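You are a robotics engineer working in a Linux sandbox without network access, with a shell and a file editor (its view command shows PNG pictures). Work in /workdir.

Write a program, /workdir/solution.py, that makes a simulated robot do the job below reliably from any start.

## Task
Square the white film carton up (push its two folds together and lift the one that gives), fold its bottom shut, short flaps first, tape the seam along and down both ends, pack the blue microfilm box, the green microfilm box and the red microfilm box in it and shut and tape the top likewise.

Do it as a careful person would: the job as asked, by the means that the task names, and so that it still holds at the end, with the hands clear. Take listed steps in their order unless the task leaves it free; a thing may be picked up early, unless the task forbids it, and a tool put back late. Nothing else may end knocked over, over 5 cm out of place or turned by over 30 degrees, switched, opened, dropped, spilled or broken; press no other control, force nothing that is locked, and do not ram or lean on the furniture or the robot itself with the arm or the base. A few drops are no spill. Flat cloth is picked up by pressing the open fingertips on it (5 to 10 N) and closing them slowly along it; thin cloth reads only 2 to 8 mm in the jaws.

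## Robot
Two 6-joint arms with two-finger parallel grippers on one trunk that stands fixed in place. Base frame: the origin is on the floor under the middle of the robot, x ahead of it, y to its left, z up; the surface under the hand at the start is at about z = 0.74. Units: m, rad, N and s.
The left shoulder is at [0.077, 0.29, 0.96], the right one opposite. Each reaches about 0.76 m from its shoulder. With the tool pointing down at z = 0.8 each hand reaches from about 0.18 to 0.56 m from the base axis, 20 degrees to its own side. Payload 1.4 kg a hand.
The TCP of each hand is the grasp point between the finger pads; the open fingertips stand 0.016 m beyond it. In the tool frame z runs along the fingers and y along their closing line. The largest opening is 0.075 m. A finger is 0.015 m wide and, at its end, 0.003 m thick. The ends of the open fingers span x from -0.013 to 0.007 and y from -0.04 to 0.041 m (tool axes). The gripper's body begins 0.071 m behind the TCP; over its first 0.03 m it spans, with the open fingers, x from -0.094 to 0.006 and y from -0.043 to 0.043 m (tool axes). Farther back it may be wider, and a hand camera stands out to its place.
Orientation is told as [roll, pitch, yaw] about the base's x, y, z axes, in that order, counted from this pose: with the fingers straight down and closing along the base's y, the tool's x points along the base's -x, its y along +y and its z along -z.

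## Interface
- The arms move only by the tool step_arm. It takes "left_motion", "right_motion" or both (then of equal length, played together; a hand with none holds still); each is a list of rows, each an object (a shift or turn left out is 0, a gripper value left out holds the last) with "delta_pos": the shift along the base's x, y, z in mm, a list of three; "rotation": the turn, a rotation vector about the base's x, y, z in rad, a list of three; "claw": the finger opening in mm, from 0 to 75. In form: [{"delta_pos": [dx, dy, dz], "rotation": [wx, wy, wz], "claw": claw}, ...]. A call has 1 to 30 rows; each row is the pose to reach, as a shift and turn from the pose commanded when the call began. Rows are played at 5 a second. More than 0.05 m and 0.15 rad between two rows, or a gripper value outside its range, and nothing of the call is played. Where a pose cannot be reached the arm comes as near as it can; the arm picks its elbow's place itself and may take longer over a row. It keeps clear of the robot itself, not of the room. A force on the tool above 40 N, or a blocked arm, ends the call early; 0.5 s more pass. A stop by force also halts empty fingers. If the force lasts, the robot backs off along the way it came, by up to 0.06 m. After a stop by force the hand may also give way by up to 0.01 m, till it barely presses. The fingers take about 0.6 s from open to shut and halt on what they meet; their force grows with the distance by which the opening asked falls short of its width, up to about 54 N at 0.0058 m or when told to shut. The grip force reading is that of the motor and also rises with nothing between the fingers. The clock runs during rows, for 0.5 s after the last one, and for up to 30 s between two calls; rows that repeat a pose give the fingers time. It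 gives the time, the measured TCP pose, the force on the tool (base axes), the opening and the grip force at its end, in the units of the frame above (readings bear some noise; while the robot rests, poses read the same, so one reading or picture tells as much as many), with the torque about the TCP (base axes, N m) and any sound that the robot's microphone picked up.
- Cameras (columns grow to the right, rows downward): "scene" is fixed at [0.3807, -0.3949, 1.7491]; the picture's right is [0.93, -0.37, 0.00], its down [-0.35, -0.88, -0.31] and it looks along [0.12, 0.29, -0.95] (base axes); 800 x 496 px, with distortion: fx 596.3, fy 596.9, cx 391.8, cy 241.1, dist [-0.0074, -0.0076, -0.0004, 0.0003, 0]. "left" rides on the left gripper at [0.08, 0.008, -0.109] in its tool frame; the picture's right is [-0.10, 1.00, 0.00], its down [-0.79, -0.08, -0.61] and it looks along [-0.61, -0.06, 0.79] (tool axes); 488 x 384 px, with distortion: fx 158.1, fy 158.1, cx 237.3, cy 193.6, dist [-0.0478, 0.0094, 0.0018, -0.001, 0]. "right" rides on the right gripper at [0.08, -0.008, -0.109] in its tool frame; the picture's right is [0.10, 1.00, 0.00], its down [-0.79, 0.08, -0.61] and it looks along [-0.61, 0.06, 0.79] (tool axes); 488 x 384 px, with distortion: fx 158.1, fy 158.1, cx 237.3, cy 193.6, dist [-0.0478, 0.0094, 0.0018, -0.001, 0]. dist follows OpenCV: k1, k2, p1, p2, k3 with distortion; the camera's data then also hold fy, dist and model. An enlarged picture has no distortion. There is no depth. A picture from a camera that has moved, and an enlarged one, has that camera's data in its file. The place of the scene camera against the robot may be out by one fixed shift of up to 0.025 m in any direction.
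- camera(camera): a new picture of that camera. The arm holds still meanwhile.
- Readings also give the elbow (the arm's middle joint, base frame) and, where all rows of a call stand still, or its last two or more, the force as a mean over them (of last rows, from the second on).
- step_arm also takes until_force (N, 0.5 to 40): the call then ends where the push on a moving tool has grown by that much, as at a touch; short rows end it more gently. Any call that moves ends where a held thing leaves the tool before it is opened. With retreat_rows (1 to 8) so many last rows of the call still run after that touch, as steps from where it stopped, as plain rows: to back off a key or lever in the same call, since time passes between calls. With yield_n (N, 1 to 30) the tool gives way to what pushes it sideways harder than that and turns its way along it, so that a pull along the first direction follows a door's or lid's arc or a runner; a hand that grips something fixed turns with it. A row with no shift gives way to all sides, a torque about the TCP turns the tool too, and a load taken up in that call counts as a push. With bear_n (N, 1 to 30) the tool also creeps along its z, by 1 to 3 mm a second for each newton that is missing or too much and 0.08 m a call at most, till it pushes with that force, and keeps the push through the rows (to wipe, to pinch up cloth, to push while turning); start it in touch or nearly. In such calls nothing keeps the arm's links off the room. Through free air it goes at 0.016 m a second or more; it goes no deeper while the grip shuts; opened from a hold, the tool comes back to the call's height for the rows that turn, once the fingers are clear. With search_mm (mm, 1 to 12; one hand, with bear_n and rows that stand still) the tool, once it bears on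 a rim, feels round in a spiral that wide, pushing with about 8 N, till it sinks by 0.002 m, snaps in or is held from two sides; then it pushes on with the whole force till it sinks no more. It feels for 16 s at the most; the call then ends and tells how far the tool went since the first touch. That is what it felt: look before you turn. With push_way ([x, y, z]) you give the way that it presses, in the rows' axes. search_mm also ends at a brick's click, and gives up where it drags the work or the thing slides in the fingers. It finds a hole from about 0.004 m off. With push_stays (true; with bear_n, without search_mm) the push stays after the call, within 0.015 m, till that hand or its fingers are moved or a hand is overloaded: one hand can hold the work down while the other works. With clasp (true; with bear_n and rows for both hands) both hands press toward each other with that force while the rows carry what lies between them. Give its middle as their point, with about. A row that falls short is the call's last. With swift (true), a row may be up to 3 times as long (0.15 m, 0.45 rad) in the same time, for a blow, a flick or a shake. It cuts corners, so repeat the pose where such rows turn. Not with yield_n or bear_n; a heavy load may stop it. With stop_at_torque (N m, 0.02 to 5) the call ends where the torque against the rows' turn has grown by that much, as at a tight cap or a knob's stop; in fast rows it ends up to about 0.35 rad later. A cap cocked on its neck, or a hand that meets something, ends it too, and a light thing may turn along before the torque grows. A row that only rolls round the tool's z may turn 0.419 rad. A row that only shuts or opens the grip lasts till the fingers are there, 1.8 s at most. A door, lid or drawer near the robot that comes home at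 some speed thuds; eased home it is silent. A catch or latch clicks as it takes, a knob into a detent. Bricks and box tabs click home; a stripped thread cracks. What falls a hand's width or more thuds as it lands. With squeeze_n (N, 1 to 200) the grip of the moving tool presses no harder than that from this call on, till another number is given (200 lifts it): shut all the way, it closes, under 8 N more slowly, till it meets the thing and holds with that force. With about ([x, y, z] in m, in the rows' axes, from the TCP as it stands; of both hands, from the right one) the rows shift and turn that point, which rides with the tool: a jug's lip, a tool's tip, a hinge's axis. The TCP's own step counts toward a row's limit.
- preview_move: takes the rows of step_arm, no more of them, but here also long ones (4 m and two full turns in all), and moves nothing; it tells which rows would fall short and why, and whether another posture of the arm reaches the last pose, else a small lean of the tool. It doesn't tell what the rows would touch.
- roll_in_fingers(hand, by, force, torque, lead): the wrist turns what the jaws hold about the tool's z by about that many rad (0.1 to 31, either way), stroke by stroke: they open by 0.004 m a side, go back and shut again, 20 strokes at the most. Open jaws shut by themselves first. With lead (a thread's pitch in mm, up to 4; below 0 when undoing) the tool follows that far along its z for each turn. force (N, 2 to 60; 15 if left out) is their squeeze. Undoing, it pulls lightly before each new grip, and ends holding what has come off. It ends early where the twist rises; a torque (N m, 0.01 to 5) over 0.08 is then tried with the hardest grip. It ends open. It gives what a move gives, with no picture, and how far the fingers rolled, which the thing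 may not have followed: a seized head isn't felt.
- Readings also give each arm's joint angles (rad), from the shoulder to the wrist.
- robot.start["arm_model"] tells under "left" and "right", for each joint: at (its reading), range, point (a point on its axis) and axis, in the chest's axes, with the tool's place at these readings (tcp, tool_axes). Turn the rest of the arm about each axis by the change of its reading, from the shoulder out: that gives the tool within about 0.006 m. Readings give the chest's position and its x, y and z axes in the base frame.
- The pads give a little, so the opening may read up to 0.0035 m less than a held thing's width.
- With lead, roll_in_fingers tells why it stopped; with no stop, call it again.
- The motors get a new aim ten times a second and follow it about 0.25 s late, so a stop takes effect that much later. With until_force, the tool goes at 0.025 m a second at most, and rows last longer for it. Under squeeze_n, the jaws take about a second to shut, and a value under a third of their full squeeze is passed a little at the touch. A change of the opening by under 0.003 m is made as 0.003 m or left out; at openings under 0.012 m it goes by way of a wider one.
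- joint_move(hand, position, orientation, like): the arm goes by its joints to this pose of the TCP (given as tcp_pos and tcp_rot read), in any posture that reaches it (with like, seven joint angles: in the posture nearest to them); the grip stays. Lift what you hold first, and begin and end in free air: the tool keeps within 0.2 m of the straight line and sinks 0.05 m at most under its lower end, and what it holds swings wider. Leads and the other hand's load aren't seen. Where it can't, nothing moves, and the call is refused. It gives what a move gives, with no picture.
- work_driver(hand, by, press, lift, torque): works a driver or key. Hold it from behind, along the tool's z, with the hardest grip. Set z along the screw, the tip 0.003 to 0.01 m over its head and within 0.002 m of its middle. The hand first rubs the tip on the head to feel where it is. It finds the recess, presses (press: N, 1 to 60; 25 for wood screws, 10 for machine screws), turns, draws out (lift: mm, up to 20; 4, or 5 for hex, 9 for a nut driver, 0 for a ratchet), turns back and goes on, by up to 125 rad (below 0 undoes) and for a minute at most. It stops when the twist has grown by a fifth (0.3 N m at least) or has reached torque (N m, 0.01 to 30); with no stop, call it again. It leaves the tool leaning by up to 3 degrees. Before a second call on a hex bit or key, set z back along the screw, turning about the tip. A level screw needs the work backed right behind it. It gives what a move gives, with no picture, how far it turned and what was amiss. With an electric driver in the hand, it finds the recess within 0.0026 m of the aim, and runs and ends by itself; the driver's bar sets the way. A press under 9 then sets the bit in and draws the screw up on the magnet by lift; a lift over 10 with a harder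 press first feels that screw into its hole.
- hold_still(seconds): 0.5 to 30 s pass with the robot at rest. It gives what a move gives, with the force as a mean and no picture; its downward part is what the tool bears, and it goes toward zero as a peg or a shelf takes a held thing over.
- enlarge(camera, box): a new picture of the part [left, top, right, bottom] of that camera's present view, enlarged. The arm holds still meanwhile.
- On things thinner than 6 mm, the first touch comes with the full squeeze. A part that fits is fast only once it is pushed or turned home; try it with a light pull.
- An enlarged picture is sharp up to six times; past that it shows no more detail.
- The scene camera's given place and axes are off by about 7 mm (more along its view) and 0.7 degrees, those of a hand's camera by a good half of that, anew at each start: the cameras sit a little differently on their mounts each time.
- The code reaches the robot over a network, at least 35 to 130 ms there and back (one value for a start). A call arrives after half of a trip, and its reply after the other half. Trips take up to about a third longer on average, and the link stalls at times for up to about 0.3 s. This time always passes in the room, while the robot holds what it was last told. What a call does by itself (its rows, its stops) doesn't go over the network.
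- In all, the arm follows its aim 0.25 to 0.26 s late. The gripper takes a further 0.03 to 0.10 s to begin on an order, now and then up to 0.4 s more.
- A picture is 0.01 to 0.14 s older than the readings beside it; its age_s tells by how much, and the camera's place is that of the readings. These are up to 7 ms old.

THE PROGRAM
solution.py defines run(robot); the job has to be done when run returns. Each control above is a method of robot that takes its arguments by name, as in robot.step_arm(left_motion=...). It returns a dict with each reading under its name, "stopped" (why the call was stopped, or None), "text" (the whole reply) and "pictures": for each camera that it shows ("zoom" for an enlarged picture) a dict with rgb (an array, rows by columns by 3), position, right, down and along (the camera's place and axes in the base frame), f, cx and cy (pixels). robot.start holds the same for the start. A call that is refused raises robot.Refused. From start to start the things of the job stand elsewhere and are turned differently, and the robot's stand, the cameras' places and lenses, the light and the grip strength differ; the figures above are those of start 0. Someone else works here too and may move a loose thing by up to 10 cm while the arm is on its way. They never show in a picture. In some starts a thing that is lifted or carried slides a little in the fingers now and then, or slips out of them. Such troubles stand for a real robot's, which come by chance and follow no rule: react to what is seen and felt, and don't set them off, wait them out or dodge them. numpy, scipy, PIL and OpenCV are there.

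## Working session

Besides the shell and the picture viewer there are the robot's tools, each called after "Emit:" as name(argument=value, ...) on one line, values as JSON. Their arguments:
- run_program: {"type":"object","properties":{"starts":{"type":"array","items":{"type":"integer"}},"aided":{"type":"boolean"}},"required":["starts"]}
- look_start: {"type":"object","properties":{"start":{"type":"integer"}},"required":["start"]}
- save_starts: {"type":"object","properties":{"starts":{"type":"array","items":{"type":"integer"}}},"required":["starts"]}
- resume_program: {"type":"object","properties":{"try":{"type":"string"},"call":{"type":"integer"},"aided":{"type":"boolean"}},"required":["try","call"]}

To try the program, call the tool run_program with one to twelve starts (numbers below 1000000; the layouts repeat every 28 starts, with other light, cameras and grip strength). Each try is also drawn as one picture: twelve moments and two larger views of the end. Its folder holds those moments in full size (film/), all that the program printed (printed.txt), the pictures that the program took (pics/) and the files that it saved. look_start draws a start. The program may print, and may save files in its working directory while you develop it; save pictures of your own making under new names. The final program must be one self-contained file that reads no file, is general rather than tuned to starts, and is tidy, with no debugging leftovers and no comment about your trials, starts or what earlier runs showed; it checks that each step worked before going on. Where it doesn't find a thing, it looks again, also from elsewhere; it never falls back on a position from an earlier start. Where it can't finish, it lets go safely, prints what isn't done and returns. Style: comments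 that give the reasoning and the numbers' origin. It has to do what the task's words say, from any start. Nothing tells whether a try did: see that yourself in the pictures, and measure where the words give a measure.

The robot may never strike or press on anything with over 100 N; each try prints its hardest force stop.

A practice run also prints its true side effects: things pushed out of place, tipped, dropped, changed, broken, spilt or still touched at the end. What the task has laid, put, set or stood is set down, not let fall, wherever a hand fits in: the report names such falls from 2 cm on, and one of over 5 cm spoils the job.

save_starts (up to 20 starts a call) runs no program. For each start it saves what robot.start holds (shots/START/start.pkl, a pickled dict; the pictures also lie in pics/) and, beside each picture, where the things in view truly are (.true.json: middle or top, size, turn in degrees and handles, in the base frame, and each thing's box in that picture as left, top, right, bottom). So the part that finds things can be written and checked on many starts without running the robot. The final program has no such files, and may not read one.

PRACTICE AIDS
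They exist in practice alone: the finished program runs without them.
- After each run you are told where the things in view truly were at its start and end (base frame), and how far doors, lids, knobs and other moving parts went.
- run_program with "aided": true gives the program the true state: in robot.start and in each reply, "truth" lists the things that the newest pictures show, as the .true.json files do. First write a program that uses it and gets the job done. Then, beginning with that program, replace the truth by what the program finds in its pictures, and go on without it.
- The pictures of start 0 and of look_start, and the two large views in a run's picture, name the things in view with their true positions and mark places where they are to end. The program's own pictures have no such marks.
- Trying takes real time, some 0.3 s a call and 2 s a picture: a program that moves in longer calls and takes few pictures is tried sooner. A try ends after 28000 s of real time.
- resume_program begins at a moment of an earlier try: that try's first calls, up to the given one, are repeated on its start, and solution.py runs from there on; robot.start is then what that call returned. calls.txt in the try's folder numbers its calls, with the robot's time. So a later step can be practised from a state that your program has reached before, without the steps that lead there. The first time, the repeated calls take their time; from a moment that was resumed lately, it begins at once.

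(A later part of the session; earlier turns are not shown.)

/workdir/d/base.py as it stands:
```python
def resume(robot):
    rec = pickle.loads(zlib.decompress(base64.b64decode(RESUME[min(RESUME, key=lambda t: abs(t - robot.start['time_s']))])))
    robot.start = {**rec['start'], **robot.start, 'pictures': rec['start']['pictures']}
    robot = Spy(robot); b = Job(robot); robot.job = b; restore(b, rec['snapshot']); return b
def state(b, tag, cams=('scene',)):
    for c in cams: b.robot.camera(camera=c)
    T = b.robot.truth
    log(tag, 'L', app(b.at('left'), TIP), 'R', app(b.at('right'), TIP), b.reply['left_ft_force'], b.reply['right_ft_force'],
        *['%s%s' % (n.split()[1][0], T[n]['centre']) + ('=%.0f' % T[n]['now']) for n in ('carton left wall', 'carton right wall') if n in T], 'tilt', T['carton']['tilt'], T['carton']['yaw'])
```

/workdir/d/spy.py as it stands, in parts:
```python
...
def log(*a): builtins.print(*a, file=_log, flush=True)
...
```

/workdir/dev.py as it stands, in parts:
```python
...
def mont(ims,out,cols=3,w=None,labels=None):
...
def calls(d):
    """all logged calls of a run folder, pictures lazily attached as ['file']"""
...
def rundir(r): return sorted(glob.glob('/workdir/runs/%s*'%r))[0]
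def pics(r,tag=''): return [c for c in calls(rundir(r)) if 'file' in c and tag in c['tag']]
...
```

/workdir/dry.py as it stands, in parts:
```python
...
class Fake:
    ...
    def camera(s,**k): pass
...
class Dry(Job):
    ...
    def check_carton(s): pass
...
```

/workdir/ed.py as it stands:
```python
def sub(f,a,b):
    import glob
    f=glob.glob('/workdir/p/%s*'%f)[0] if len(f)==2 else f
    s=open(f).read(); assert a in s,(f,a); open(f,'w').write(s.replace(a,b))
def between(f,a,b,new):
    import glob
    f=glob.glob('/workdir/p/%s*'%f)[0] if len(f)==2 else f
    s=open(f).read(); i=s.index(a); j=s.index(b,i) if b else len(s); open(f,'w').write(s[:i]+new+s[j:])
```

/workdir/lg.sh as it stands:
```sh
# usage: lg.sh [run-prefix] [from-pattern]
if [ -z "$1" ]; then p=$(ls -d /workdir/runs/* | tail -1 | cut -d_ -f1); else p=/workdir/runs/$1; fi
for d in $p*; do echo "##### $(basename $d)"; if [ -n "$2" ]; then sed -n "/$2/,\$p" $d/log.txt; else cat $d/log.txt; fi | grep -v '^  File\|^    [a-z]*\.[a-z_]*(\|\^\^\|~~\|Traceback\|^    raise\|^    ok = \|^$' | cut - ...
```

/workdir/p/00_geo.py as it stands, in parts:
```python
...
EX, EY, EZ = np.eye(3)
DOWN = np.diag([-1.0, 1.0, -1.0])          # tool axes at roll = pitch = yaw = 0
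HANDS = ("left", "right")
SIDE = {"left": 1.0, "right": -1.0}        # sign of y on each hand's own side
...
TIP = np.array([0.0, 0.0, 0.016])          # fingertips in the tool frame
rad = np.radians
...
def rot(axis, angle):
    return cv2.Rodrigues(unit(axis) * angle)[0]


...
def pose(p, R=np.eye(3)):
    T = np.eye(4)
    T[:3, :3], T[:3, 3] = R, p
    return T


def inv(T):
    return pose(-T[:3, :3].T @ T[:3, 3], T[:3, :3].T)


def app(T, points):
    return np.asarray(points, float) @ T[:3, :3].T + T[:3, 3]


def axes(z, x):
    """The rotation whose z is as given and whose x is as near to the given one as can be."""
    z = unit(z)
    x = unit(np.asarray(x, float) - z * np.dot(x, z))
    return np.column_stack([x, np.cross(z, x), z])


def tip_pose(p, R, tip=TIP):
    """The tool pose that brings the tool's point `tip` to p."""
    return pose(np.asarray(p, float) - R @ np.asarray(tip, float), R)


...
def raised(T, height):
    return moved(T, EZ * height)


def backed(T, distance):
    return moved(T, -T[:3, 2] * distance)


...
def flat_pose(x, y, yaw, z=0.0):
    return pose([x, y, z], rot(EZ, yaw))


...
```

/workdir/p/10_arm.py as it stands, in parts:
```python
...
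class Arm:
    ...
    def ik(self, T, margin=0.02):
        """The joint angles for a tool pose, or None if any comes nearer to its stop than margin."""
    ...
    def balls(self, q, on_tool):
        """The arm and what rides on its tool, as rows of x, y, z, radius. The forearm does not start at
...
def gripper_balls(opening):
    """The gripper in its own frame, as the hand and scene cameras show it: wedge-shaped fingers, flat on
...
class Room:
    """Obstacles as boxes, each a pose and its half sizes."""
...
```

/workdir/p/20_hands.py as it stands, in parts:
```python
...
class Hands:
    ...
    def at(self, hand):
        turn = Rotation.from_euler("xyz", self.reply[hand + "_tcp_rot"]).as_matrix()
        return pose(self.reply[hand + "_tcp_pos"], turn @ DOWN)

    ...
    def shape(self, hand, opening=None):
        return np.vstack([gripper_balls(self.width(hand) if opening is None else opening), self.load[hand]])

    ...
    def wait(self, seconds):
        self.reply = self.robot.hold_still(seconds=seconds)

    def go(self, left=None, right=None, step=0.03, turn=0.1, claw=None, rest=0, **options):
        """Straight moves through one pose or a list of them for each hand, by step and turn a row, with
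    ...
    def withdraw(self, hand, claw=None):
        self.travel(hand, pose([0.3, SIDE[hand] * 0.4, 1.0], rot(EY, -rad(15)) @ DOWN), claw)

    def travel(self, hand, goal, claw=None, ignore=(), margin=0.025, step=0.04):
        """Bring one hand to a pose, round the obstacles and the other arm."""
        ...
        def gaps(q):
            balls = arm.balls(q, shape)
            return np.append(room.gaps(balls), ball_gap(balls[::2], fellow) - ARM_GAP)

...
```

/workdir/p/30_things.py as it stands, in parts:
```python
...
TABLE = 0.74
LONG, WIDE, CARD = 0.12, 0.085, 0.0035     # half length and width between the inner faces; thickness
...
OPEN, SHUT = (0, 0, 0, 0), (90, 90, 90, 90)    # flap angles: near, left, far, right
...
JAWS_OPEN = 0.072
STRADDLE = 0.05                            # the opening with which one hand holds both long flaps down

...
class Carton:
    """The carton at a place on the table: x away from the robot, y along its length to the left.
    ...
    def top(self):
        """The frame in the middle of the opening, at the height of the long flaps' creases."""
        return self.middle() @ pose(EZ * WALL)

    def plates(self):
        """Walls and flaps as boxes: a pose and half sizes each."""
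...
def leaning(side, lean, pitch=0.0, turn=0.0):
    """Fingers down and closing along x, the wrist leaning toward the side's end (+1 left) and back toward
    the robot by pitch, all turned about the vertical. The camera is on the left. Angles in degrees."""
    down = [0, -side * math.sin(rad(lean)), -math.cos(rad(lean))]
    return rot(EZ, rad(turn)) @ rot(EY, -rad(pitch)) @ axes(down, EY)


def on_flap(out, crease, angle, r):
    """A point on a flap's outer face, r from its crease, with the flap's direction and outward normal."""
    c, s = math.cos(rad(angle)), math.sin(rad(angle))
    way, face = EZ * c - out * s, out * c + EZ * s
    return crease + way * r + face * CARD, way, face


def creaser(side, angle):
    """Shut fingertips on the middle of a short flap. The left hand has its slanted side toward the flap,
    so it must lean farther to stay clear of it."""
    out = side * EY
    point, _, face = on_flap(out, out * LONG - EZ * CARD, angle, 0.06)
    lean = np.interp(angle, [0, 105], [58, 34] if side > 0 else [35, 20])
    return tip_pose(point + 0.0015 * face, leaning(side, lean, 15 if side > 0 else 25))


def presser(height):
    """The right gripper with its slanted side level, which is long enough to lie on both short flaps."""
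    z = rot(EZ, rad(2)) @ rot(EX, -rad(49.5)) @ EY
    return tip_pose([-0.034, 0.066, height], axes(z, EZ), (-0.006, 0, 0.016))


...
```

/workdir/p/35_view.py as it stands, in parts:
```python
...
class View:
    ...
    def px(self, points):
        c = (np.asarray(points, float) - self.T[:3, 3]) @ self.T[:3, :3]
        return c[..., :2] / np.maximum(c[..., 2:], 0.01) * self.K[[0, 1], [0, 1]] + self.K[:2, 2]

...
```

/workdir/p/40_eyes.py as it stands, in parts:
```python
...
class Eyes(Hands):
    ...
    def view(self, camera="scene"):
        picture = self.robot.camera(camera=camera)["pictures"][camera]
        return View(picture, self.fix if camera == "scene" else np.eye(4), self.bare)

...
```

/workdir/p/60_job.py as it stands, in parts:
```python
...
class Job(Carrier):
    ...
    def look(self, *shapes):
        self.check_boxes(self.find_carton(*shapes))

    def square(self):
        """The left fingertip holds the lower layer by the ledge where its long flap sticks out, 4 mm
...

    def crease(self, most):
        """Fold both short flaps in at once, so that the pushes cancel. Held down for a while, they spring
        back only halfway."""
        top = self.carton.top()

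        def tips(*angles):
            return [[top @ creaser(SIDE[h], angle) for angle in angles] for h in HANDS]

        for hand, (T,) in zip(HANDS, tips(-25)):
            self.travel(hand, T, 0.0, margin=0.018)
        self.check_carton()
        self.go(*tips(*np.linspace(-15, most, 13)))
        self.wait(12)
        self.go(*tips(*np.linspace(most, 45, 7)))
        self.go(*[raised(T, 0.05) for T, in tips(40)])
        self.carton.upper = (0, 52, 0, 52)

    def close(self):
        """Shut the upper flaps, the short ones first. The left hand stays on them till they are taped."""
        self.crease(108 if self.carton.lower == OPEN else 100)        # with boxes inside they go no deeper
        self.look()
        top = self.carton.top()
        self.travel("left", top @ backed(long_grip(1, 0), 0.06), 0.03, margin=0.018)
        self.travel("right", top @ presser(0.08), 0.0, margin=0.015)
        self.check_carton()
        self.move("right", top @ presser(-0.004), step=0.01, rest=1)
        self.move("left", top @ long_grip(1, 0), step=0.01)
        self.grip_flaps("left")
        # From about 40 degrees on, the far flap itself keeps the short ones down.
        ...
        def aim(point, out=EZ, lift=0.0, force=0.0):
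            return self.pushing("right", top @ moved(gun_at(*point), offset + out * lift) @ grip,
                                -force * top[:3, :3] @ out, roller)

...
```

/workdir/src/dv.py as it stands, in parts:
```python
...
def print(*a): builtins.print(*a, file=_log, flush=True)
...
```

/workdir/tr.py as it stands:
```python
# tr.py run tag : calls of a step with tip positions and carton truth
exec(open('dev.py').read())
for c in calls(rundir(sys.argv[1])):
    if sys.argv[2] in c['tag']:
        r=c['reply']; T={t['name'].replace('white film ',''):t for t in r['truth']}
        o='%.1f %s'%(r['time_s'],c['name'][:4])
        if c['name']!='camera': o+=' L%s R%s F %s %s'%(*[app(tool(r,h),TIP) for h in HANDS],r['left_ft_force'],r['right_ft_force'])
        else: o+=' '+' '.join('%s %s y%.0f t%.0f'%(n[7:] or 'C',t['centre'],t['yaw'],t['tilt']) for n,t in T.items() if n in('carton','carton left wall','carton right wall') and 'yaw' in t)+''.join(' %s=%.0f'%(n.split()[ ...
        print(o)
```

View /workdir/v/a.jpg

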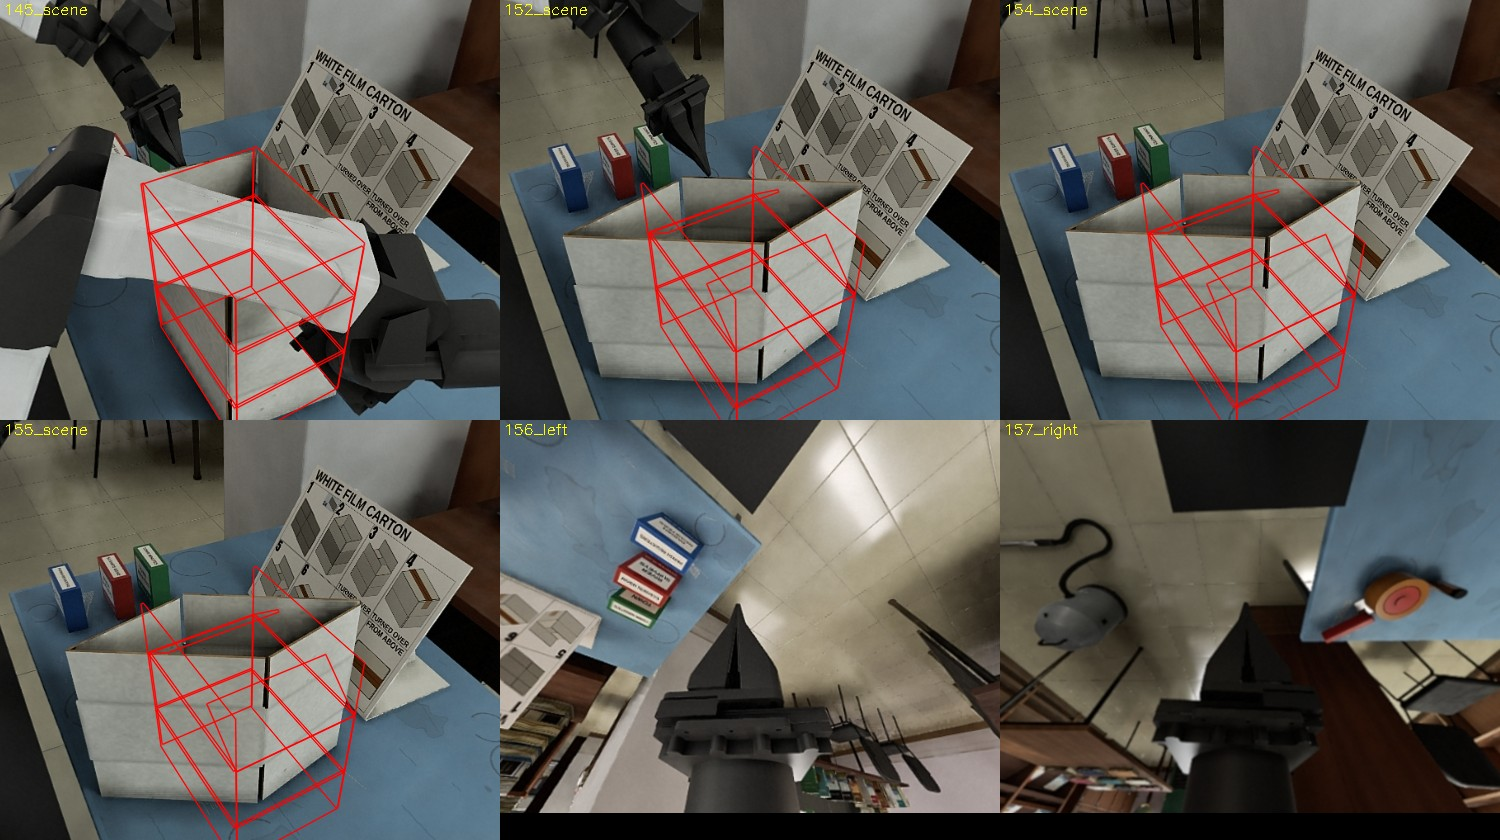

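View /workdir/runs/077_start3/film.png

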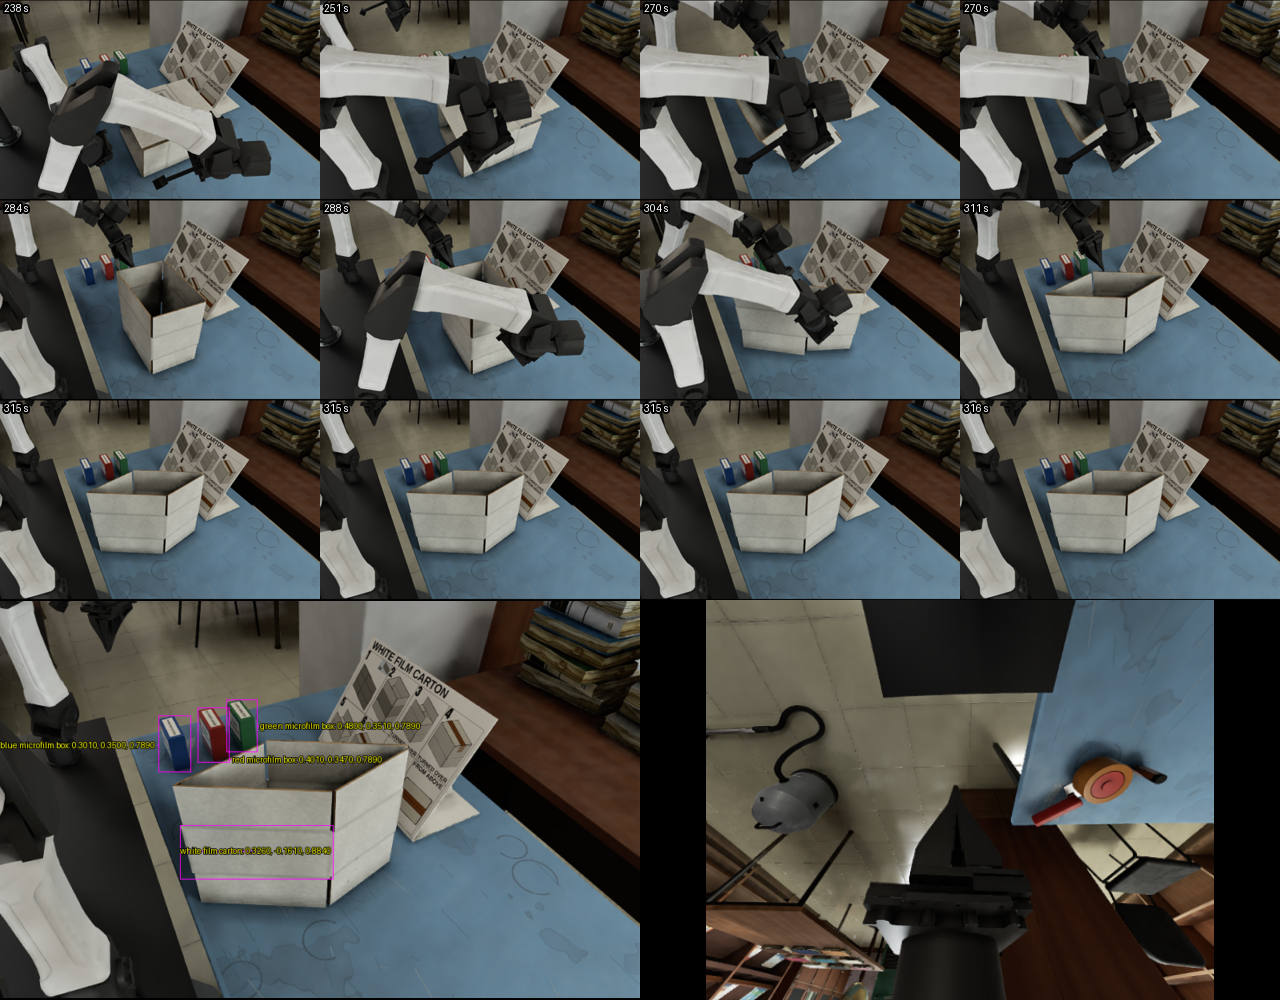

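```bash
cd /workdir && cat > t11.py <<'EOF'
exec(open('dev.py').read())
C=calls(rundir('076'))
for c in C[::-1]:
    if c['reply']['truth']:
        for t in c['reply']['truth']:
            if 'carton' in t['name']: print(t)
        break
EOF
python3 t11.py; python3 tr.py 076 standing; grep -h "lew=" runs/0[5-7]*/log.txt | grep -o "tilt [0-9]* .*lew=[0-9]*" | sort | uniq -c | sort -rn | head -20
```

```text
{'name': 'white film carton', 'centre': [0.345, -0.156, 0.884], 'size': [0.24, 0.116, 0.004], 'yaw': -87.0, 'tilt': 90, 'foot_top_z': [0.826, 0.942]}
{'name': 'white film carton inside', 'top': [0.431, -0.152, 0.936], 'size': [0.228, 0.158], 'yaw': -87.0}
{'name': 'white film carton left bottom flap', 'centre': [0.426, -0.041, 0.981], 'handles': [[0.453, -0.043, 1.016]], 'moves': 'turns', 'axis': [1.0, -0.07, 0.0], 'pivot': [0.426, -0.04, 0.938], 'now': 0.3, 'shut_open': [90.0, 0.0]}
{'name': 'white film carton right bottom flap', 'centre': [0.436, -0.284, 0.981], 'handles': [[0.409, -0.282, 1.016]], 'moves': 'turns', 'axis': [-1.0, 0.07, 0.0], 'pivot': [0.436, -0.284, 0.938], 'now': -0.0, 'shut_open': [90.0, 0.0]}
{'name': 'white film carton left wall', 'centre': [0.426, -0.04, 0.884], 'moves': 'turns', 'axis': [0.0, 0.0, 1.0], 'pivot': [0.511, -0.048, 0.884], 'now': 83.4, 'shut_open': [90.0, 0.0]}
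{'name': 'white film carton right wall', 'centre': [0.437, -0.284, 0.884], 'moves': 'turns', 'axis': [0.0, 0.0, 1.0], 'pivot': [0.352, -0.276, 0.884], 'now': 83.4, 'shut_open': [90.0, 0.0]}
{'name': 'white film carton front bottom flap', 'centre': [0.345, -0.156, 0.985], 'handles': [[0.343, -0.117, 1.02]], 'moves': 'turns', 'axis': [-0.04, 1.0, 0.0], 'pivot': [0.345, -0.156, 0.942], 'now': 0.1, 'shut_open': [90.0, 0.0]}
{'name': 'white film carton back bottom flap', 'centre': [0.517, -0.168, 0.985], 'handles': [[0.518, -0.207, 1.02]], 'moves': 'turns', 'axis': [0.04, -1.0, 0.0], 'pivot': [0.518, -0.168, 0.942], 'now': 1.4, 'shut_open': [90.0, 0.0]}
{'name': 'white film carton back wall', 'centre': [0.518, -0.168, 0.884], 'moves': 'turns', 'axis': [0.0, 0.0, 1.0], 'pivot': [0.521, -0.288, 0.884], 'now': 96.6, 'shut_open': [90.0, 0.0]}
{'name': 'white film carton left top flap', 'centre': [0.426, -0.04, 0.787], 'handles': [[0.426, -0.04, 0.752]], 'moves': 'turns', 'axis': [-1.0, 0.07, 0.0], 'pivot': [0.426, -0.04, 0.83], 'now': 0.0, 'shut_open': [90.0, 0.0]}
{'name': 'white film carton right top flap', 'centre': [0.436, -0.284, 0.787], 'handles': [[0.436, -0.284, 0.752]], 'moves': 'turns', 'axis': [1.0, -0.07, 0.0], 'pivot': [0.436, -0.284, 0.83], 'now': -0.0, 'shut_open': [90.0, 0.0]}
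{'name': 'white film carton front top flap', 'centre': [0.345, -0.156, 0.783], 'handles': [[0.346, -0.156, 0.748]], 'moves': 'turns', 'axis': [0.04, -1.0, 0.0], 'pivot': [0.345, -0.156, 0.826], 'now': 1.2, 'shut_open': [90.0, 0.0]}
{'name': 'white film carton back top flap', 'centre': [0.517, -0.168, 0.783], 'handles': [[0.517, -0.168, 0.748]], 'moves': 'turns', 'axis': [-0.04, 1.0, 0.0], 'pivot': [0.518, -0.168, 0.826], 'now': 0.6, 'shut_open': [90.0, 0.0]}
251.3 step L[0.305 0.4   0.983] R[ 0.303 -0.401  0.985] F [2.3, 0.5, 1.6] [0.6, -0.4, 2.3]
257.6 step L[ 0.292 -0.154  0.913] R[ 0.303 -0.401  0.985] F [-0.1, 1.4, 2.9] [1.5, -0.2, 1.1]
257.6 came C [0.464, -0.158, 0.742] y-91 t0 baw=94 lew=86 riw=86
259.2 step L[ 0.332 -0.156  0.913] R[ 0.303 -0.401  0.985] F [-2.7, 2.9, 3.3] [0.4, -0.7, 0.8]
261.9 step L[ 0.334 -0.159  0.928] R[ 0.303 -0.401  0.985] F [1.3, -1.7, 1.6] [0.4, -0.4, 0.7]
263.0 hold L[ 0.334 -0.159  0.928] R[ 0.303 -0.401  0.985] F [1.1, -1.8, 1.2] [-0.2, 0.2, 0.5]
269.6 step L[ 0.41  -0.158  1.069] R[ 0.303 -0.401  0.985] F [-4.0, 3.0, -1.9] [-0.2, 0.7, 0.2]
273.2 step L[ 0.518 -0.155  1.019] R[ 0.303 -0.401  0.985] F [-5.5, 4.1, 2.6] [1.7, -0.5, 0.0]
274.6 step L[ 0.517 -0.153  1.007] R[ 0.303 -0.401  0.985] F [-6.3, 3.3, -1.9] [0.3, -0.3, 0.0]
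275.9 step L[ 0.516 -0.122  1.039] R[ 0.303 -0.401  0.985] F [-1.2, 1.7, -1.6] [-0.4, 0.3, 0.1]
279.6 step L[ 0.517 -0.122  1.039] R[ 0.022 -0.517  1.003] F [-2.2, 1.2, -2.8] [0.4, -4.7, 2.2]
279.6 came C [0.345, -0.156, 0.884] y-87 t90 baw=97 lew=83 riw=83
      4 tilt 0 lew=86
      3 tilt 90 lew=83
      2 tilt 90 frt=3 lew=97
      2 tilt 0 lew=90
      2 tilt 0 lew=88
      1 tilt 90 lew=98
      1 tilt 90 lew=88
      1 tilt 90 lew=87
      1 tilt 90 lew=43
      1 tilt 90 bab=89 bat=7 frb=90 frt=-3 leb=90 lew=91
      1 tilt 90 bab=53 bat=7 frb=88 leb=90 lew=92
      1 tilt 89 bab=52 bat=6 frb=4 frt=-20 leb=89 lew=92
      1 tilt 89 bab=51 bat=6 frb=4 frt=-20 leb=89 lew=92
      1 tilt 56 lew=97
      1 tilt 12 lew=51
      1 tilt 0 lew=89
      1 tilt 0 lew=70
```

```bash
cd /workdir && cat > d/c2.py <<'EOF'
def flaps(b):
    T=b.robot.truth
    return ' '.join('%s=%.1f'%(n.split()[1][:2]+n.split()[2][0],t['now']) for n,t in sorted(T.items()) if 'now' in t and abs(t['now'])>0.2)+' C %s %s %s'%(T['carton']['centre'],T['carton']['yaw'],T['carton']['tilt'])
def run(robot):
    b=resume(robot); top=b.carton.top()
    b.withdraw('left')
    v=b.view()
    for p in ([WIDE,-LONG,0.05],[-WIDE,-LONG,0.05]):
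        u=v.px(app(top,p)); b.robot.enlarge(camera='scene',box=[int(u[0]-50),int(u[1]-50),int(u[0]+50),int(u[1]+50)])
    def tips(*angles): return [[top @ creaser(SIDE[h], angle) for angle in angles] for h in HANDS]
    for hand, (T,) in zip(HANDS, tips(-25)): b.travel(hand, T, 0.0, margin=0.018)
    for a in (-15,-5,5,15,25,35,45,55):
        b.go(*tips(a),step=0.008,rest=1)
        for c in ('scene','left','right'): b.robot.camera(camera=c)
        log(a,flaps(b),*[app(inv(top)@b.at(h),TIP) for h in HANDS],b.reply['left_ft_force'],b.reply['right_ft_force'])
EOF
RES="076 7" python3 mk.py d/base.py d/c2.py
```

```text
resume 076_start3 call 108 folding the bottom shut 279.6 279.6
```

Emit:
resume_program(try="076_start3", call=108, aided=true)

```text
start 3: the program ran to its end; ended at 303 s after 38 calls; force stops 0; side effects: film carton right bottom is still touched; film carton front bottom is still touched; film carton left bottom is still touched; picture: runs/078_start3/film.png
truly, at the start (base frame, m): white film carton middle [0.366, -0.088, 0.742], turned -58.0 degrees; blue microfilm box middle [0.314, 0.274, 0.789], turned -16.0 degrees; white film carton inside top [0.322, -0.115, 0.828], turned -58.0 degrees; green microfilm box middle [0.409, 0.144, 0.789], turned -93.0 degrees; red microfilm box middle [0.557, 0.227, 0.789], turned 4.0 degrees; white film carton left bottom flap middle [0.265, -0.11, 0.749], turned to 0.0 degrees (shut 90.0, open 0.0); white film carton left wall middle [0.347, -0.058, 0.749], turned to 2.0 degrees (shut 90.0, open 0.0); white film carton front bottom flap middle [0.281, -0.142, 0.742], turned to 0.0 degrees (shut 90.0, open 0.0); white film carton left top flap middle [0.429, -0.006, 0.749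], turned to 0.0 degrees (shut 90.0, open 0.0); white film carton front top flap middle [0.452, -0.033, 0.742], turned to 0.0 degrees (shut 90.0, open 0.0); white film carton back bottom flap middle [0.372, -0.285, 0.752], turned to 0.0 degrees (shut 90.0, open 0.0); white film carton back wall middle [0.457, -0.231, 0.752], turned to 178.0 degrees (shut 90.0, open 0.0); white film carton right bottom flap middle [0.394, -0.313, 0.745], turned to -0.0 degrees (shut 90.0, open 0.0); white film carton back top flap middle [0.543, -0.177, 0.752], turned to 0.0 degrees (shut 90.0, open 0.0)
truly, at the end (base frame, m): white film carton middle [0.338, -0.162, 0.884], turned -43.0 degrees; white film carton inside top [0.397, -0.098, 0.936], turned -43.0 degrees; green microfilm box middle [0.48, 0.351, 0.789], turned -90.0 degrees; red microfilm box middle [0.401, 0.347, 0.789], turned 90.0 degrees; white film carton left bottom flap middle [0.336, -0.09, 0.981], turned to 2.9 degrees (shut 90.0, open 0.0); white film carton right bottom flap middle [0.512, -0.254, 0.981], turned to 1.7 degrees (shut 90.0, open 0.0); white film carton front bottom flap middle [0.338, -0.163, 0.985], turned to -1.3 degrees (shut 90.0, open 0.0); white film carton back bottom flap middle [0.51, -0.181, 0.985], turned to -1.0 degrees (shut 90.0, open 0.0); white film carton right wall middle [0.512, -0.255, 0.884], turned to 35.3 degrees (shut 90.0, open 0.0); white film carton left wall middle [0.336, -0.088, 0.884], turned to 35.3 degrees (shut 90.0, open 0.0); white film carton back wall middle [0.509, -0.181, 0.884], turned to 144.7 degrees (shut 90.0, open 0.0); white film carton right top flap middle [0.512, -0.255, 0.787], turned to -0.0 degrees (shut 90.0, open 0.0); white film carton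 left top flap middle [0.336, -0.088, 0.787], turned to 0.0 degrees (shut 90.0, open 0.0); white film carton back top flap middle [0.509, -0.182, 0.783], turned to 0.6 degrees (shut 90.0, open 0.0); white film carton front top flap middle [0.339, -0.162, 0.783], turned to 0.6 degrees (shut 90.0, open 0.0); leaflet middle [0.762, 0.055, 0.873], turned -89.0 degrees
truly, parts that move: white film carton left bottom flap turns from 90 (shut) to 0 (open) degrees: 0 at the start, 0 to 6.3 on the way, 2.9 at the end; white film carton left wall turns from 90 (shut) to 0 (open) degrees: 2 at the start, 2 to 83.4 on the way, 35.3 at the end; white film carton front bottom flap turns from 90 (shut) to 0 (open) degrees: 0 at the start, -1.3 to 0.1 on the way, -1.3 at the end; white film carton left top flap turns from 90 (shut) to 0 (open) degrees: 0 at the start, 0 to 0 on the way, 0 at the end; white film carton front top flap turns from 90 (shut) to 0 (open) degrees: 0 at the start, 0 to 1.2 on the way, 0.6 at the end; white film carton back bottom flap turns from 90 (shut) to 0 (open) degrees: 0 at the start, -1 to 1.4 on the way, -1 at the end; white film carton back wall turns from 90 (shut) to 0 (open) degrees: 178 at the start, 96.6 to 178 on the way, 144.7 at the end; white film carton right bottom flap turns from 90 (shut) to 0 (open) degrees: -0 at the start, -0 to 5.2 on the way, 1.7 at the end
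```

```bash
cd /workdir && sh lg.sh; python3 - <<'EOF'
exec(open('dev.py').read())
P=pics('078'); print(len(P))
mont([P[i]['file'] for i in (1,2,10,11,16,17)],'a.jpg',3,500)
EOF
```

```text
##### 078_start3
-15 bab=1.4 bat=0.6 baw=96.6 frt=1.2 leb=0.3 lew=83.4 riw=83.4 C [0.345, -0.156, 0.884] -87.0 90 [-0.     0.14   0.053] [ 0.001 -0.141  0.054] [-2.4, 1.5, -0.8] [2.3, -2.0, 0.6]
-5 bab=1.4 bat=0.6 baw=96.6 frt=1.2 leb=0.5 lew=83.4 riw=83.4 C [0.341, -0.163, 0.884] -86.0 90 [0.    0.131 0.057] [-0.    -0.13   0.057] [-3.5, 2.4, -0.9] [2.6, -2.5, 0.5]
5 bab=1.4 bat=0.6 baw=96.6 frt=1.2 leb=6.3 lew=83.4 rib=5.2 riw=83.4 C [0.341, -0.165, 0.884] -86.0 90 [0.002 0.123 0.056] [ 0.001 -0.124  0.055] [3.8, -0.5, 1.2] [1.3, -1.8, -0.9]
15 bab=-0.8 bat=0.6 baw=116.5 frb=-1.1 frt=1.1 leb=4.9 lew=63.5 rib=4.9 riw=63.5 C [0.347, -0.163, 0.884] -68.0 90 [0.001 0.113 0.053] [ 0.002 -0.113  0.054] [-2.0, 2.6, -0.6] [2.8, -2.8, 2.0]
25 bab=-0.9 bat=0.6 baw=127.3 frb=-1.1 frt=1.1 leb=4.8 lew=52.7 rib=4.4 riw=52.7 C [0.342, -0.161, 0.884] -59.0 90 [-0.001  0.102  0.052] [ 0.001 -0.102  0.051] [-2.3, 3.2, -0.3] [1.4, -2.6, 0.0]
35 bab=-1.0 bat=0.6 baw=135.4 frb=-1.3 frt=1.0 leb=4.1 lew=44.6 rib=3.7 riw=44.6 C [0.339, -0.16, 0.884] -51.0 90 [0.    0.092 0.048] [-0.    -0.091  0.047] [-2.1, 3.4, -0.5] [2.1, -3.0, 0.6]
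45 bab=-1.0 bat=0.6 baw=141.3 frb=-1.3 frt=1.0 leb=3.5 lew=38.7 rib=3.1 riw=38.7 C [0.339, -0.158, 0.884] -47.0 90 [0.001 0.085 0.042] [ 0.001 -0.083  0.04 ] [-3.3, 4.2, -1.3] [3.2, -2.0, 0.3]
55 bab=-1.0 bat=0.6 baw=144.7 frb=-1.3 frt=0.6 leb=2.9 lew=35.3 rib=1.7 riw=35.3 C [0.338, -0.162, 0.884] -43.0 90 [0.    0.074 0.037] [ 0.001 -0.076  0.034] [-3.2, 3.7, -0.6] [2.5, -2.3, 1.6]
27
```

View /workdir/v/a.jpg

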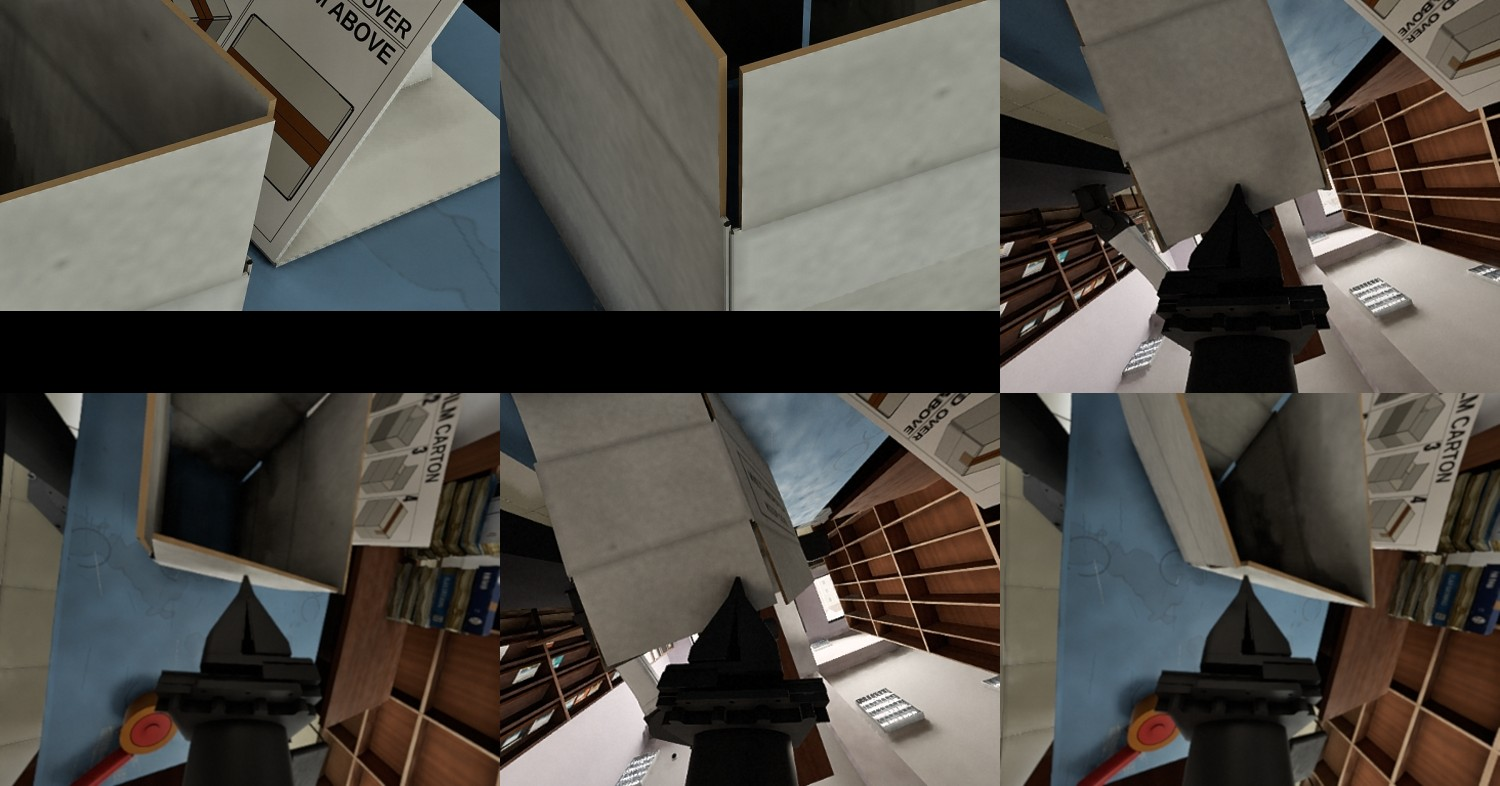

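```bash
cd /workdir && cat > t10.py <<'EOF'
exec(open('dev.py').read())
fixed={"table": (pose([0.7, 0, TABLE - 0.05]), (0.54, 1, 0.05)),"stand": (pose([0, 0, TABLE - 0.05]), (0.2, 0.7, 0.05)),"shoulders": (pose([0, 0, 0.8]), (0.145, 0.7, 0.045)),"trunk": (pose([-0.1, 0, 1.0]), (0.1, 0.1, 0.8))}
def cre(side,angle,l0,l1,p0,p1,roll):
    out=side*EY
    point,_,face=on_flap(out,out*LONG-EZ*CARD,angle,0.06)
    lean=np.interp(angle,[10,80],[l0,l1]); pitch=np.interp(angle,[10,80],[p0,p1])
    down=[0,-side*math.sin(rad(lean)),-math.cos(rad(lean))]
    R=rot(EY,-rad(pitch))@axes(down,out)@rot(EZ,rad(roll))
    return tip_pose(point+0.0015*face,R),math.degrees(math.acos(-R[:,2]@face))
for h in HANDS:
    out=[]
    for l0,l1,p0,p1,roll in itertools.product((66,74),(25,34),(0,25,50),(0,15,25),range(-180,180,30)):
        worst=(99,);g=9
        for x,lower in itertools.product((0.43,0.478),(OPEN,SHUT)):
            C=Carton(flat_pose(x,-0.16,rad(3),TABLE),True,lower=lower)
            for a in (-20,10,30,50,80,108):
                T,ang=cre(SIDE[h],a,l0,l1,p0,p1,roll); T=C.top()@T; q=A[h].ik(T,0)
                if q is None: worst=(-1,);break
                m=np.minimum(q-A[h].lo,A[h].hi-q); worst=min(worst,(round(np.degrees(m.min())),int(m.argmin())+1,a))
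                if x==0.43 and a in(10,50,108):
                    C.upper=(0,a,0,a); B=A[h].balls(q,gripper_balls(0))[8:]
                    g=min(g,Room({**fixed,**C.plates()}).gaps(B).min())
            if worst[0]<0: break
        if worst[0]>0 and g>-0.001: out.append((worst,round(g*1e3),l0,l1,p0,p1,roll,[round(cre(SIDE[h],a,l0,l1,p0,p1,roll)[1]) for a in (0,20,45,70,90,108)]))
    print(h,len(out))
    for o in sorted(out)[::-1][:14]: print('  ',o)
EOF
python3 t10.py
```

```text
left 81
   ((44, 5, -20), 1, 66, 34, 50, 25, -90, [24, 20, 26, 31, 41, 57])
   ((43, 3, -20), 0, 66, 34, 50, 25, -60, [24, 20, 26, 31, 41, 57])
   ((42, 4, 80), 1, 66, 34, 50, 15, -120, [24, 20, 22, 25, 37, 54])
   ((40, 5, -20), 1, 66, 34, 25, 25, -30, [24, 13, 18, 28, 41, 57])
   ((39, 5, -20), 0, 66, 34, 25, 25, -60, [24, 13, 18, 28, 41, 57])
   ((39, 3, -20), 1, 66, 34, 50, 25, -30, [24, 20, 26, 31, 41, 57])
   ((38, 4, 80), 1, 66, 34, 25, 15, 0, [24, 13, 14, 23, 37, 54])
   ((37, 5, -20), 1, 66, 34, 25, 25, -90, [24, 13, 18, 28, 41, 57])
   ((36, 5, -20), 1, 66, 34, 25, 15, -120, [24, 13, 14, 23, 37, 54])
   ((36, 5, -20), 0, 74, 34, 50, 25, -60, [16, 16, 26, 31, 41, 57])
   ((36, 4, 80), 2, 66, 34, 50, 15, -90, [24, 20, 22, 25, 37, 54])
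   ((36, 4, 80), 2, 66, 34, 25, 15, -90, [24, 13, 14, 23, 37, 54])
   ((36, 4, -20), 1, 74, 34, 50, 25, -30, [16, 16, 26, 31, 41, 57])
   ((35, 4, 80), 3, 74, 25, 50, 25, -30, [16, 17, 26, 28, 35, 49])
right 0
```

```bash
cd /workdir && cat > e1.py <<'EOF'
from ed import *
between('30','def creaser(side, angle):','def presser(',
'''def fork(side, angle):
    """Jaws open by FORK astride a short flap, with the pad of the outer finger on it."""
    point, _, _ = on_flap(side * EY, side * EY * LONG - EZ * CARD, angle, 0.062)
    lean = np.interp(angle, [0, 55], [0, 18])
    return tip_pose(point, rot(EX, -side * rad(lean)) @ rot(EY, -rad(43)) @ DOWN, TIP + side * EY * FORK / 2)


def creaser(side, angle):
    """Shut fingertips on the middle of a short flap. The left hand has its slanted side toward the flap,
    so it must lean farther to stay clear of it."""
    point, _, face = on_flap(side * EY, side * EY * LONG - EZ * CARD, angle, 0.06)
    lean = np.interp(angle, [0, 105], [58, 34] if side > 0 else [42, 20])
    return tip_pose(point + 0.0015 * face, leaning(side, lean, 15 if side > 0 else 25))


''')
sub('30','''STRADDLE = 0.05 ''','''FORK = 0.04
STRADDLE = 0.05 ''')
between('60','    def crease(self, most):','    def close(self):',
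'''    def crease(self, most):
        """Fold both short flaps in at once, so that the pushes cancel. Held down for a while, they spring
        back only halfway. Between slippery fingertips the open tube would fold up flat again, so the pads
        do the first part; from there on the flaps themselves keep it square."""
        def tips(shape, *angles):
            return [[self.carton.top() @ shape(SIDE[h], angle) for angle in angles] for h in HANDS]

        if self.carton.upper[1] < 20:
            for hand, (T,) in zip(HANDS, tips(fork, -16)):
                self.travel(hand, backed(T, 0.06), FORK, margin=0.015)
            self.check_carton()
            self.go(*tips(fork, -16, *range(-5, 56, 5)), step=0.012)
            self.wait(8)
            self.view()  #D
            self.go(*tips(fork, *range(50, 14, -5)))
            self.go(*[backed(self.aim[h], 0.055) for h in HANDS], step=0.02)
            self.carton.upper = (0, 25, 0, 25)
            self.look()
        for hand, (T,) in zip(HANDS, tips(creaser, 0)):
            self.travel(hand, T, 0.0, margin=0.015)
        self.check_carton()
        self.go(*tips(creaser, *np.linspace(10, most, 12)))
        self.wait(12)
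        self.go(*tips(creaser, *np.linspace(most, 45, 7)))
        self.go(*[raised(T, 0.05) for T, in tips(creaser, 40)])
        self.carton.upper = (0, 52, 0, 52)

''')
EOF
python3 e1.py; python3 dry.py 0,3 7 7;E=0.378 python3 dry.py 0 3 ; OPT="{'until':8}" RES="076 7" python3 mk.py
```

```text
0 7 folding the bottom shu t=323 cpu=2.3 (3, 4) (3, 4) arms 42 {'l:carton': -9, 'r:carton': -13} 
3 7 folding the bottom shu t=329 cpu=2.4 (12, 5) (4, 4) arms 42 {'l:carton': -9, 'r:carton': -13} 
resume 076_start3 call 108 folding the bottom shut 279.6 279.6
```

Emit:
resume_program(try="076_start3", call=108, aided=true)

```text
start 3: the program ran to its end; ended at 512 s after 92 calls; force stops 0; side effects: film carton back bottom is still touched; film carton front bottom is still touched; film tape gun is still touched; picture: runs/079_start3/film.png
truly, at the start (base frame, m): white film carton middle [0.366, -0.088, 0.742], turned -58.0 degrees; blue microfilm box middle [0.314, 0.274, 0.789], turned -16.0 degrees; white film carton inside top [0.322, -0.115, 0.828], turned -58.0 degrees; green microfilm box middle [0.409, 0.144, 0.789], turned -93.0 degrees; red microfilm box middle [0.557, 0.227, 0.789], turned 4.0 degrees; white film carton left bottom flap middle [0.265, -0.11, 0.749], turned to 0.0 degrees (shut 90.0, open 0.0); white film carton left wall middle [0.347, -0.058, 0.749], turned to 2.0 degrees (shut 90.0, open 0.0); white film carton front bottom flap middle [0.281, -0.142, 0.742], turned to 0.0 degrees (shut 90.0, open 0.0); white film carton left top flap middle [0.429, -0.006, 0.749], turned to 0.0 degrees (shut 90.0, open 0.0); white film carton front top flap middle [0.452, -0.033, 0.742], turned to 0.0 degrees (shut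 90.0, open 0.0); white film carton back bottom flap middle [0.372, -0.285, 0.752], turned to 0.0 degrees (shut 90.0, open 0.0); white film carton back wall middle [0.457, -0.231, 0.752], turned to 178.0 degrees (shut 90.0, open 0.0); white film carton right bottom flap middle [0.394, -0.313, 0.745], turned to -0.0 degrees (shut 90.0, open 0.0); white film carton back top flap middle [0.543, -0.177, 0.752], turned to 0.0 degrees (shut 90.0, open 0.0)
truly, at the end (base frame, m): white film carton middle [0.348, -0.166, 0.884], turned -88.0 degrees; blue microfilm box middle [0.301, 0.35, 0.789], turned -90.0 degrees; white film carton inside top [0.434, -0.163, 0.936], turned -88.0 degrees; green microfilm box middle [0.48, 0.351, 0.789], turned -90.0 degrees; red microfilm box middle [0.401, 0.347, 0.789], turned 90.0 degrees; white film carton left bottom flap middle [0.431, -0.085, 0.938], turned to 90.0 degrees (shut 90.0, open 0.0); red tape gun middle [0.405, -0.299, 1.008], turned -88.0 degrees; white film carton left wall middle [0.43, -0.042, 0.884], turned to 89.6 degrees (shut 90.0, open 0.0); white film carton front bottom flap middle [0.391, -0.165, 0.942], turned to 90.3 degrees (shut 90.0, open 0.0); white film carton back bottom flap middle [0.478, -0.163, 0.942], turned to 90.3 degrees (shut 90.0, open 0.0); white film carton right bottom flap middle [0.438, -0.242, 0.938], turned to 90.0 degrees (shut 90.0, open 0.0); white film carton back wall middle [0.521, -0.161, 0.884], turned to 90.4 degrees (shut 90.0, open 0.0); white film carton right wall middle [0.439, -0.285, 0.884], turned to 89.6 degrees (shut 90.0, open 0.0); white film carton left top flap middle [0.43, -0.042, 0.786], turned to 0.0 degrees (shut 90.0, open 0.0); white film carton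 front top flap middle [0.348, -0.166, 0.783], turned to 0.9 degrees (shut 90.0, open 0.0); white film carton right top flap middle [0.439, -0.285, 0.787], turned to -0.0 degrees (shut 90.0, open 0.0)
truly, parts that move: white film carton left bottom flap turns from 90 (shut) to 0 (open) degrees: 0 at the start, 0 to 102.1 on the way, 90 at the end; white film carton left wall turns from 90 (shut) to 0 (open) degrees: 2 at the start, 2 to 89.6 on the way, 89.6 at the end; white film carton front bottom flap turns from 90 (shut) to 0 (open) degrees: 0 at the start, -2.5 to 90.3 on the way, 90.3 at the end; white film carton left top flap turns from 90 (shut) to 0 (open) degrees: 0 at the start, 0 to 0 on the way, 0 at the end; white film carton front top flap turns from 90 (shut) to 0 (open) degrees: 0 at the start, -2.9 to 2.8 on the way, 0.9 at the end; white film carton back bottom flap turns from 90 (shut) to 0 (open) degrees: 0 at the start, -2.8 to 90.3 on the way, 90.3 at the end; white film carton back wall turns from 90 (shut) to 0 (open) degrees: 178 at the start, 90.4 to 178 on the way, 90.4 at the end; white film carton right bottom flap turns from 90 (shut) to 0 (open) degrees: -0 at the start, -0 to 110.8 on the way, 90 at the end
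FAIL 8 taping the bottom <run_path>.Failed: the tape does not stick
```

```bash
cd /workdir && sh lg.sh; python3 tr.py 079 fold | grep came
```

```text
##### 079_start3
== 7 folding the bottom shut t=280 cpu=0
    check 0.003 0.035 102
    carton [ 0.428 -0.179  0.062] 90.0 True 0.67 0.0
    check 0.002 0.03 72
    carton [ 0.431 -0.179  0.022] 90.0 True 0.69 0.0
    check 0.001 0.0 2
    flap 0.0028
    anchor [ 0.045 -0.061  0.008]
    flap 0.0028
    holder [0.003 0.09  0.003]
    carton [ 0.424 -0.175  0.002] 90.0 True 0.69 0.0
    holder [0.008 0.087 0.003]
    C [0.345, -0.168, 0.884] yaw -89.0 tilt 90 bab=90 bat=3 frb=90 leb=90 lew=90 rib=90 | g [0.48, 0.351, 0.789] -90 | r [0.401, 0.347, 0.789] 90 | G [0.36, -0.652, 0.769] 37 | b [0.301, 0.35, 0.789] -90
== 8 taping the bottom t=419 cpu=3
    take gun [ 0.36  -0.66   0.611] [ 0.361 -0.671  0.613]
    width 0.0218
    check 0.001 0.0 13
      roller [  -0. -123.  -49.] [7. 0. 4.] 
      roller [   6. -121.  -51.] [ 7. 13.  4.] 
      443.5 heard: rip, rip
      roller [   5. -121.   -0.] [ 7. 13.  4.] rip, rip
      roller [  4. -97.  29.] [ 7. 13.  4.] 
      roller [ -14. -115.   -2.] [7. 0. 4.] 
      roller [ -14. -116.  -25.] [  7.   0. -18.] 
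      roller [ -20. -110.  -24.] [  7.   0. -18.] 
      roller [  -3. -110.    8.] [  7.   0. -18.] 
      464.6 heard: rip
      roller [  21. -115.   13.] [ 19.   0. -18.] rip
      467.3 heard: snap
      roller [  -2. -116.  -24.] [ 19.   0. -18.] snap
      roller [  -3. -119.  -45.] [ 19.   0. -40.] 
      roller [ -10. -116.  -44.] [ 19.   0. -40.] 
      474.1 heard: rip
      roller [   6. -110.  -17.] [ 19.   0. -40.] rip
      roller [  -6. -116.  -14.] [ -5.   0. -40.] 
      480.2 heard: snap
      roller [ -25. -118.  -45.] [ -5.   0. -40.] snap
      roller [ -27. -122.  -65.] [ -5.   0. -61.] 
      roller [ -33. -120.  -63.] [ -5.   0. -61.] 
      roller [ -17. -111.  -37.] [ -5.   0. -61.] 
      roller [  26. -116.  -35.] [ 29.   0. -61.] 
      roller [   7. -119.  -65.] [ 29.   0. -61.] 
      roller [  11. -124.  -81.] [ 29.   0. -81.] 
      roller [   7. -124.  -76.] [ 29.   0. -81.] 
      roller [  18. -115.  -56.] [ 29.   0. -81.] 
      roller [ -16. -116.  -53.] [-15.   0. -81.] 
      roller [ -26. -119.  -76.] [-15.   0. -81.] 
      roller [ -22. -124.  -80.] [-15.   0. -92.] 
      roller [ -28. -123.  -76.] [-15.   0. -92.] 
    lay(seam[:2], EZ)
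<run_path>.Failed: the tape does not stick
    C [0.348, -0.166, 0.884] yaw -88.0 tilt 90 bab=90 frb=90 leb=90 lew=90 rib=90 | g [0.48, 0.351, 0.789] -90 | r [0.401, 0.347, 0.789] 90 | G [0.405, -0.299, 1.008] -88 TILT 94 | b [0.301, 0.35, 0.789] -90
290.1 came C [0.345, -0.156, 0.884] y-87 t90 riw=83 lew=83 baw=97
303.1 came C [0.356, -0.17, 0.884] y-87 t90 leb=40 rib=43 bab=-3 riw=84 lew=84 baw=96 frt=-3 bat=6
312.4 came C [0.348, -0.171, 0.884] y-87 t90 leb=21 lew=84 rib=23 baw=96 riw=84
322.4 came C [0.348, -0.171, 0.884] y-87 t90 rib=23 leb=21 riw=84 baw=96
344.9 came C [0.352, -0.172, 0.884] y-88 t90 leb=61 lew=88 rib=66 baw=92 riw=88
354.8 came C [0.352, -0.172, 0.884] y-88 t90 leb=61 lew=88 rib=66 baw=92 riw=88
395.6 came C [0.344, -0.168, 0.884] y-89 t90 leb=90 rib=90 bab=90 frb=71 riw=90 baw=90
400.5 came C [0.343, -0.168, 0.884] y-89 t90 rib=90 bab=90 leb=90 riw=90 baw=90 frb=40
419.3 came C [0.345, -0.168, 0.884] y-89 t90 leb=90 frb=90 bab=90 baw=90 rib=90 bat=3 riw=90
```

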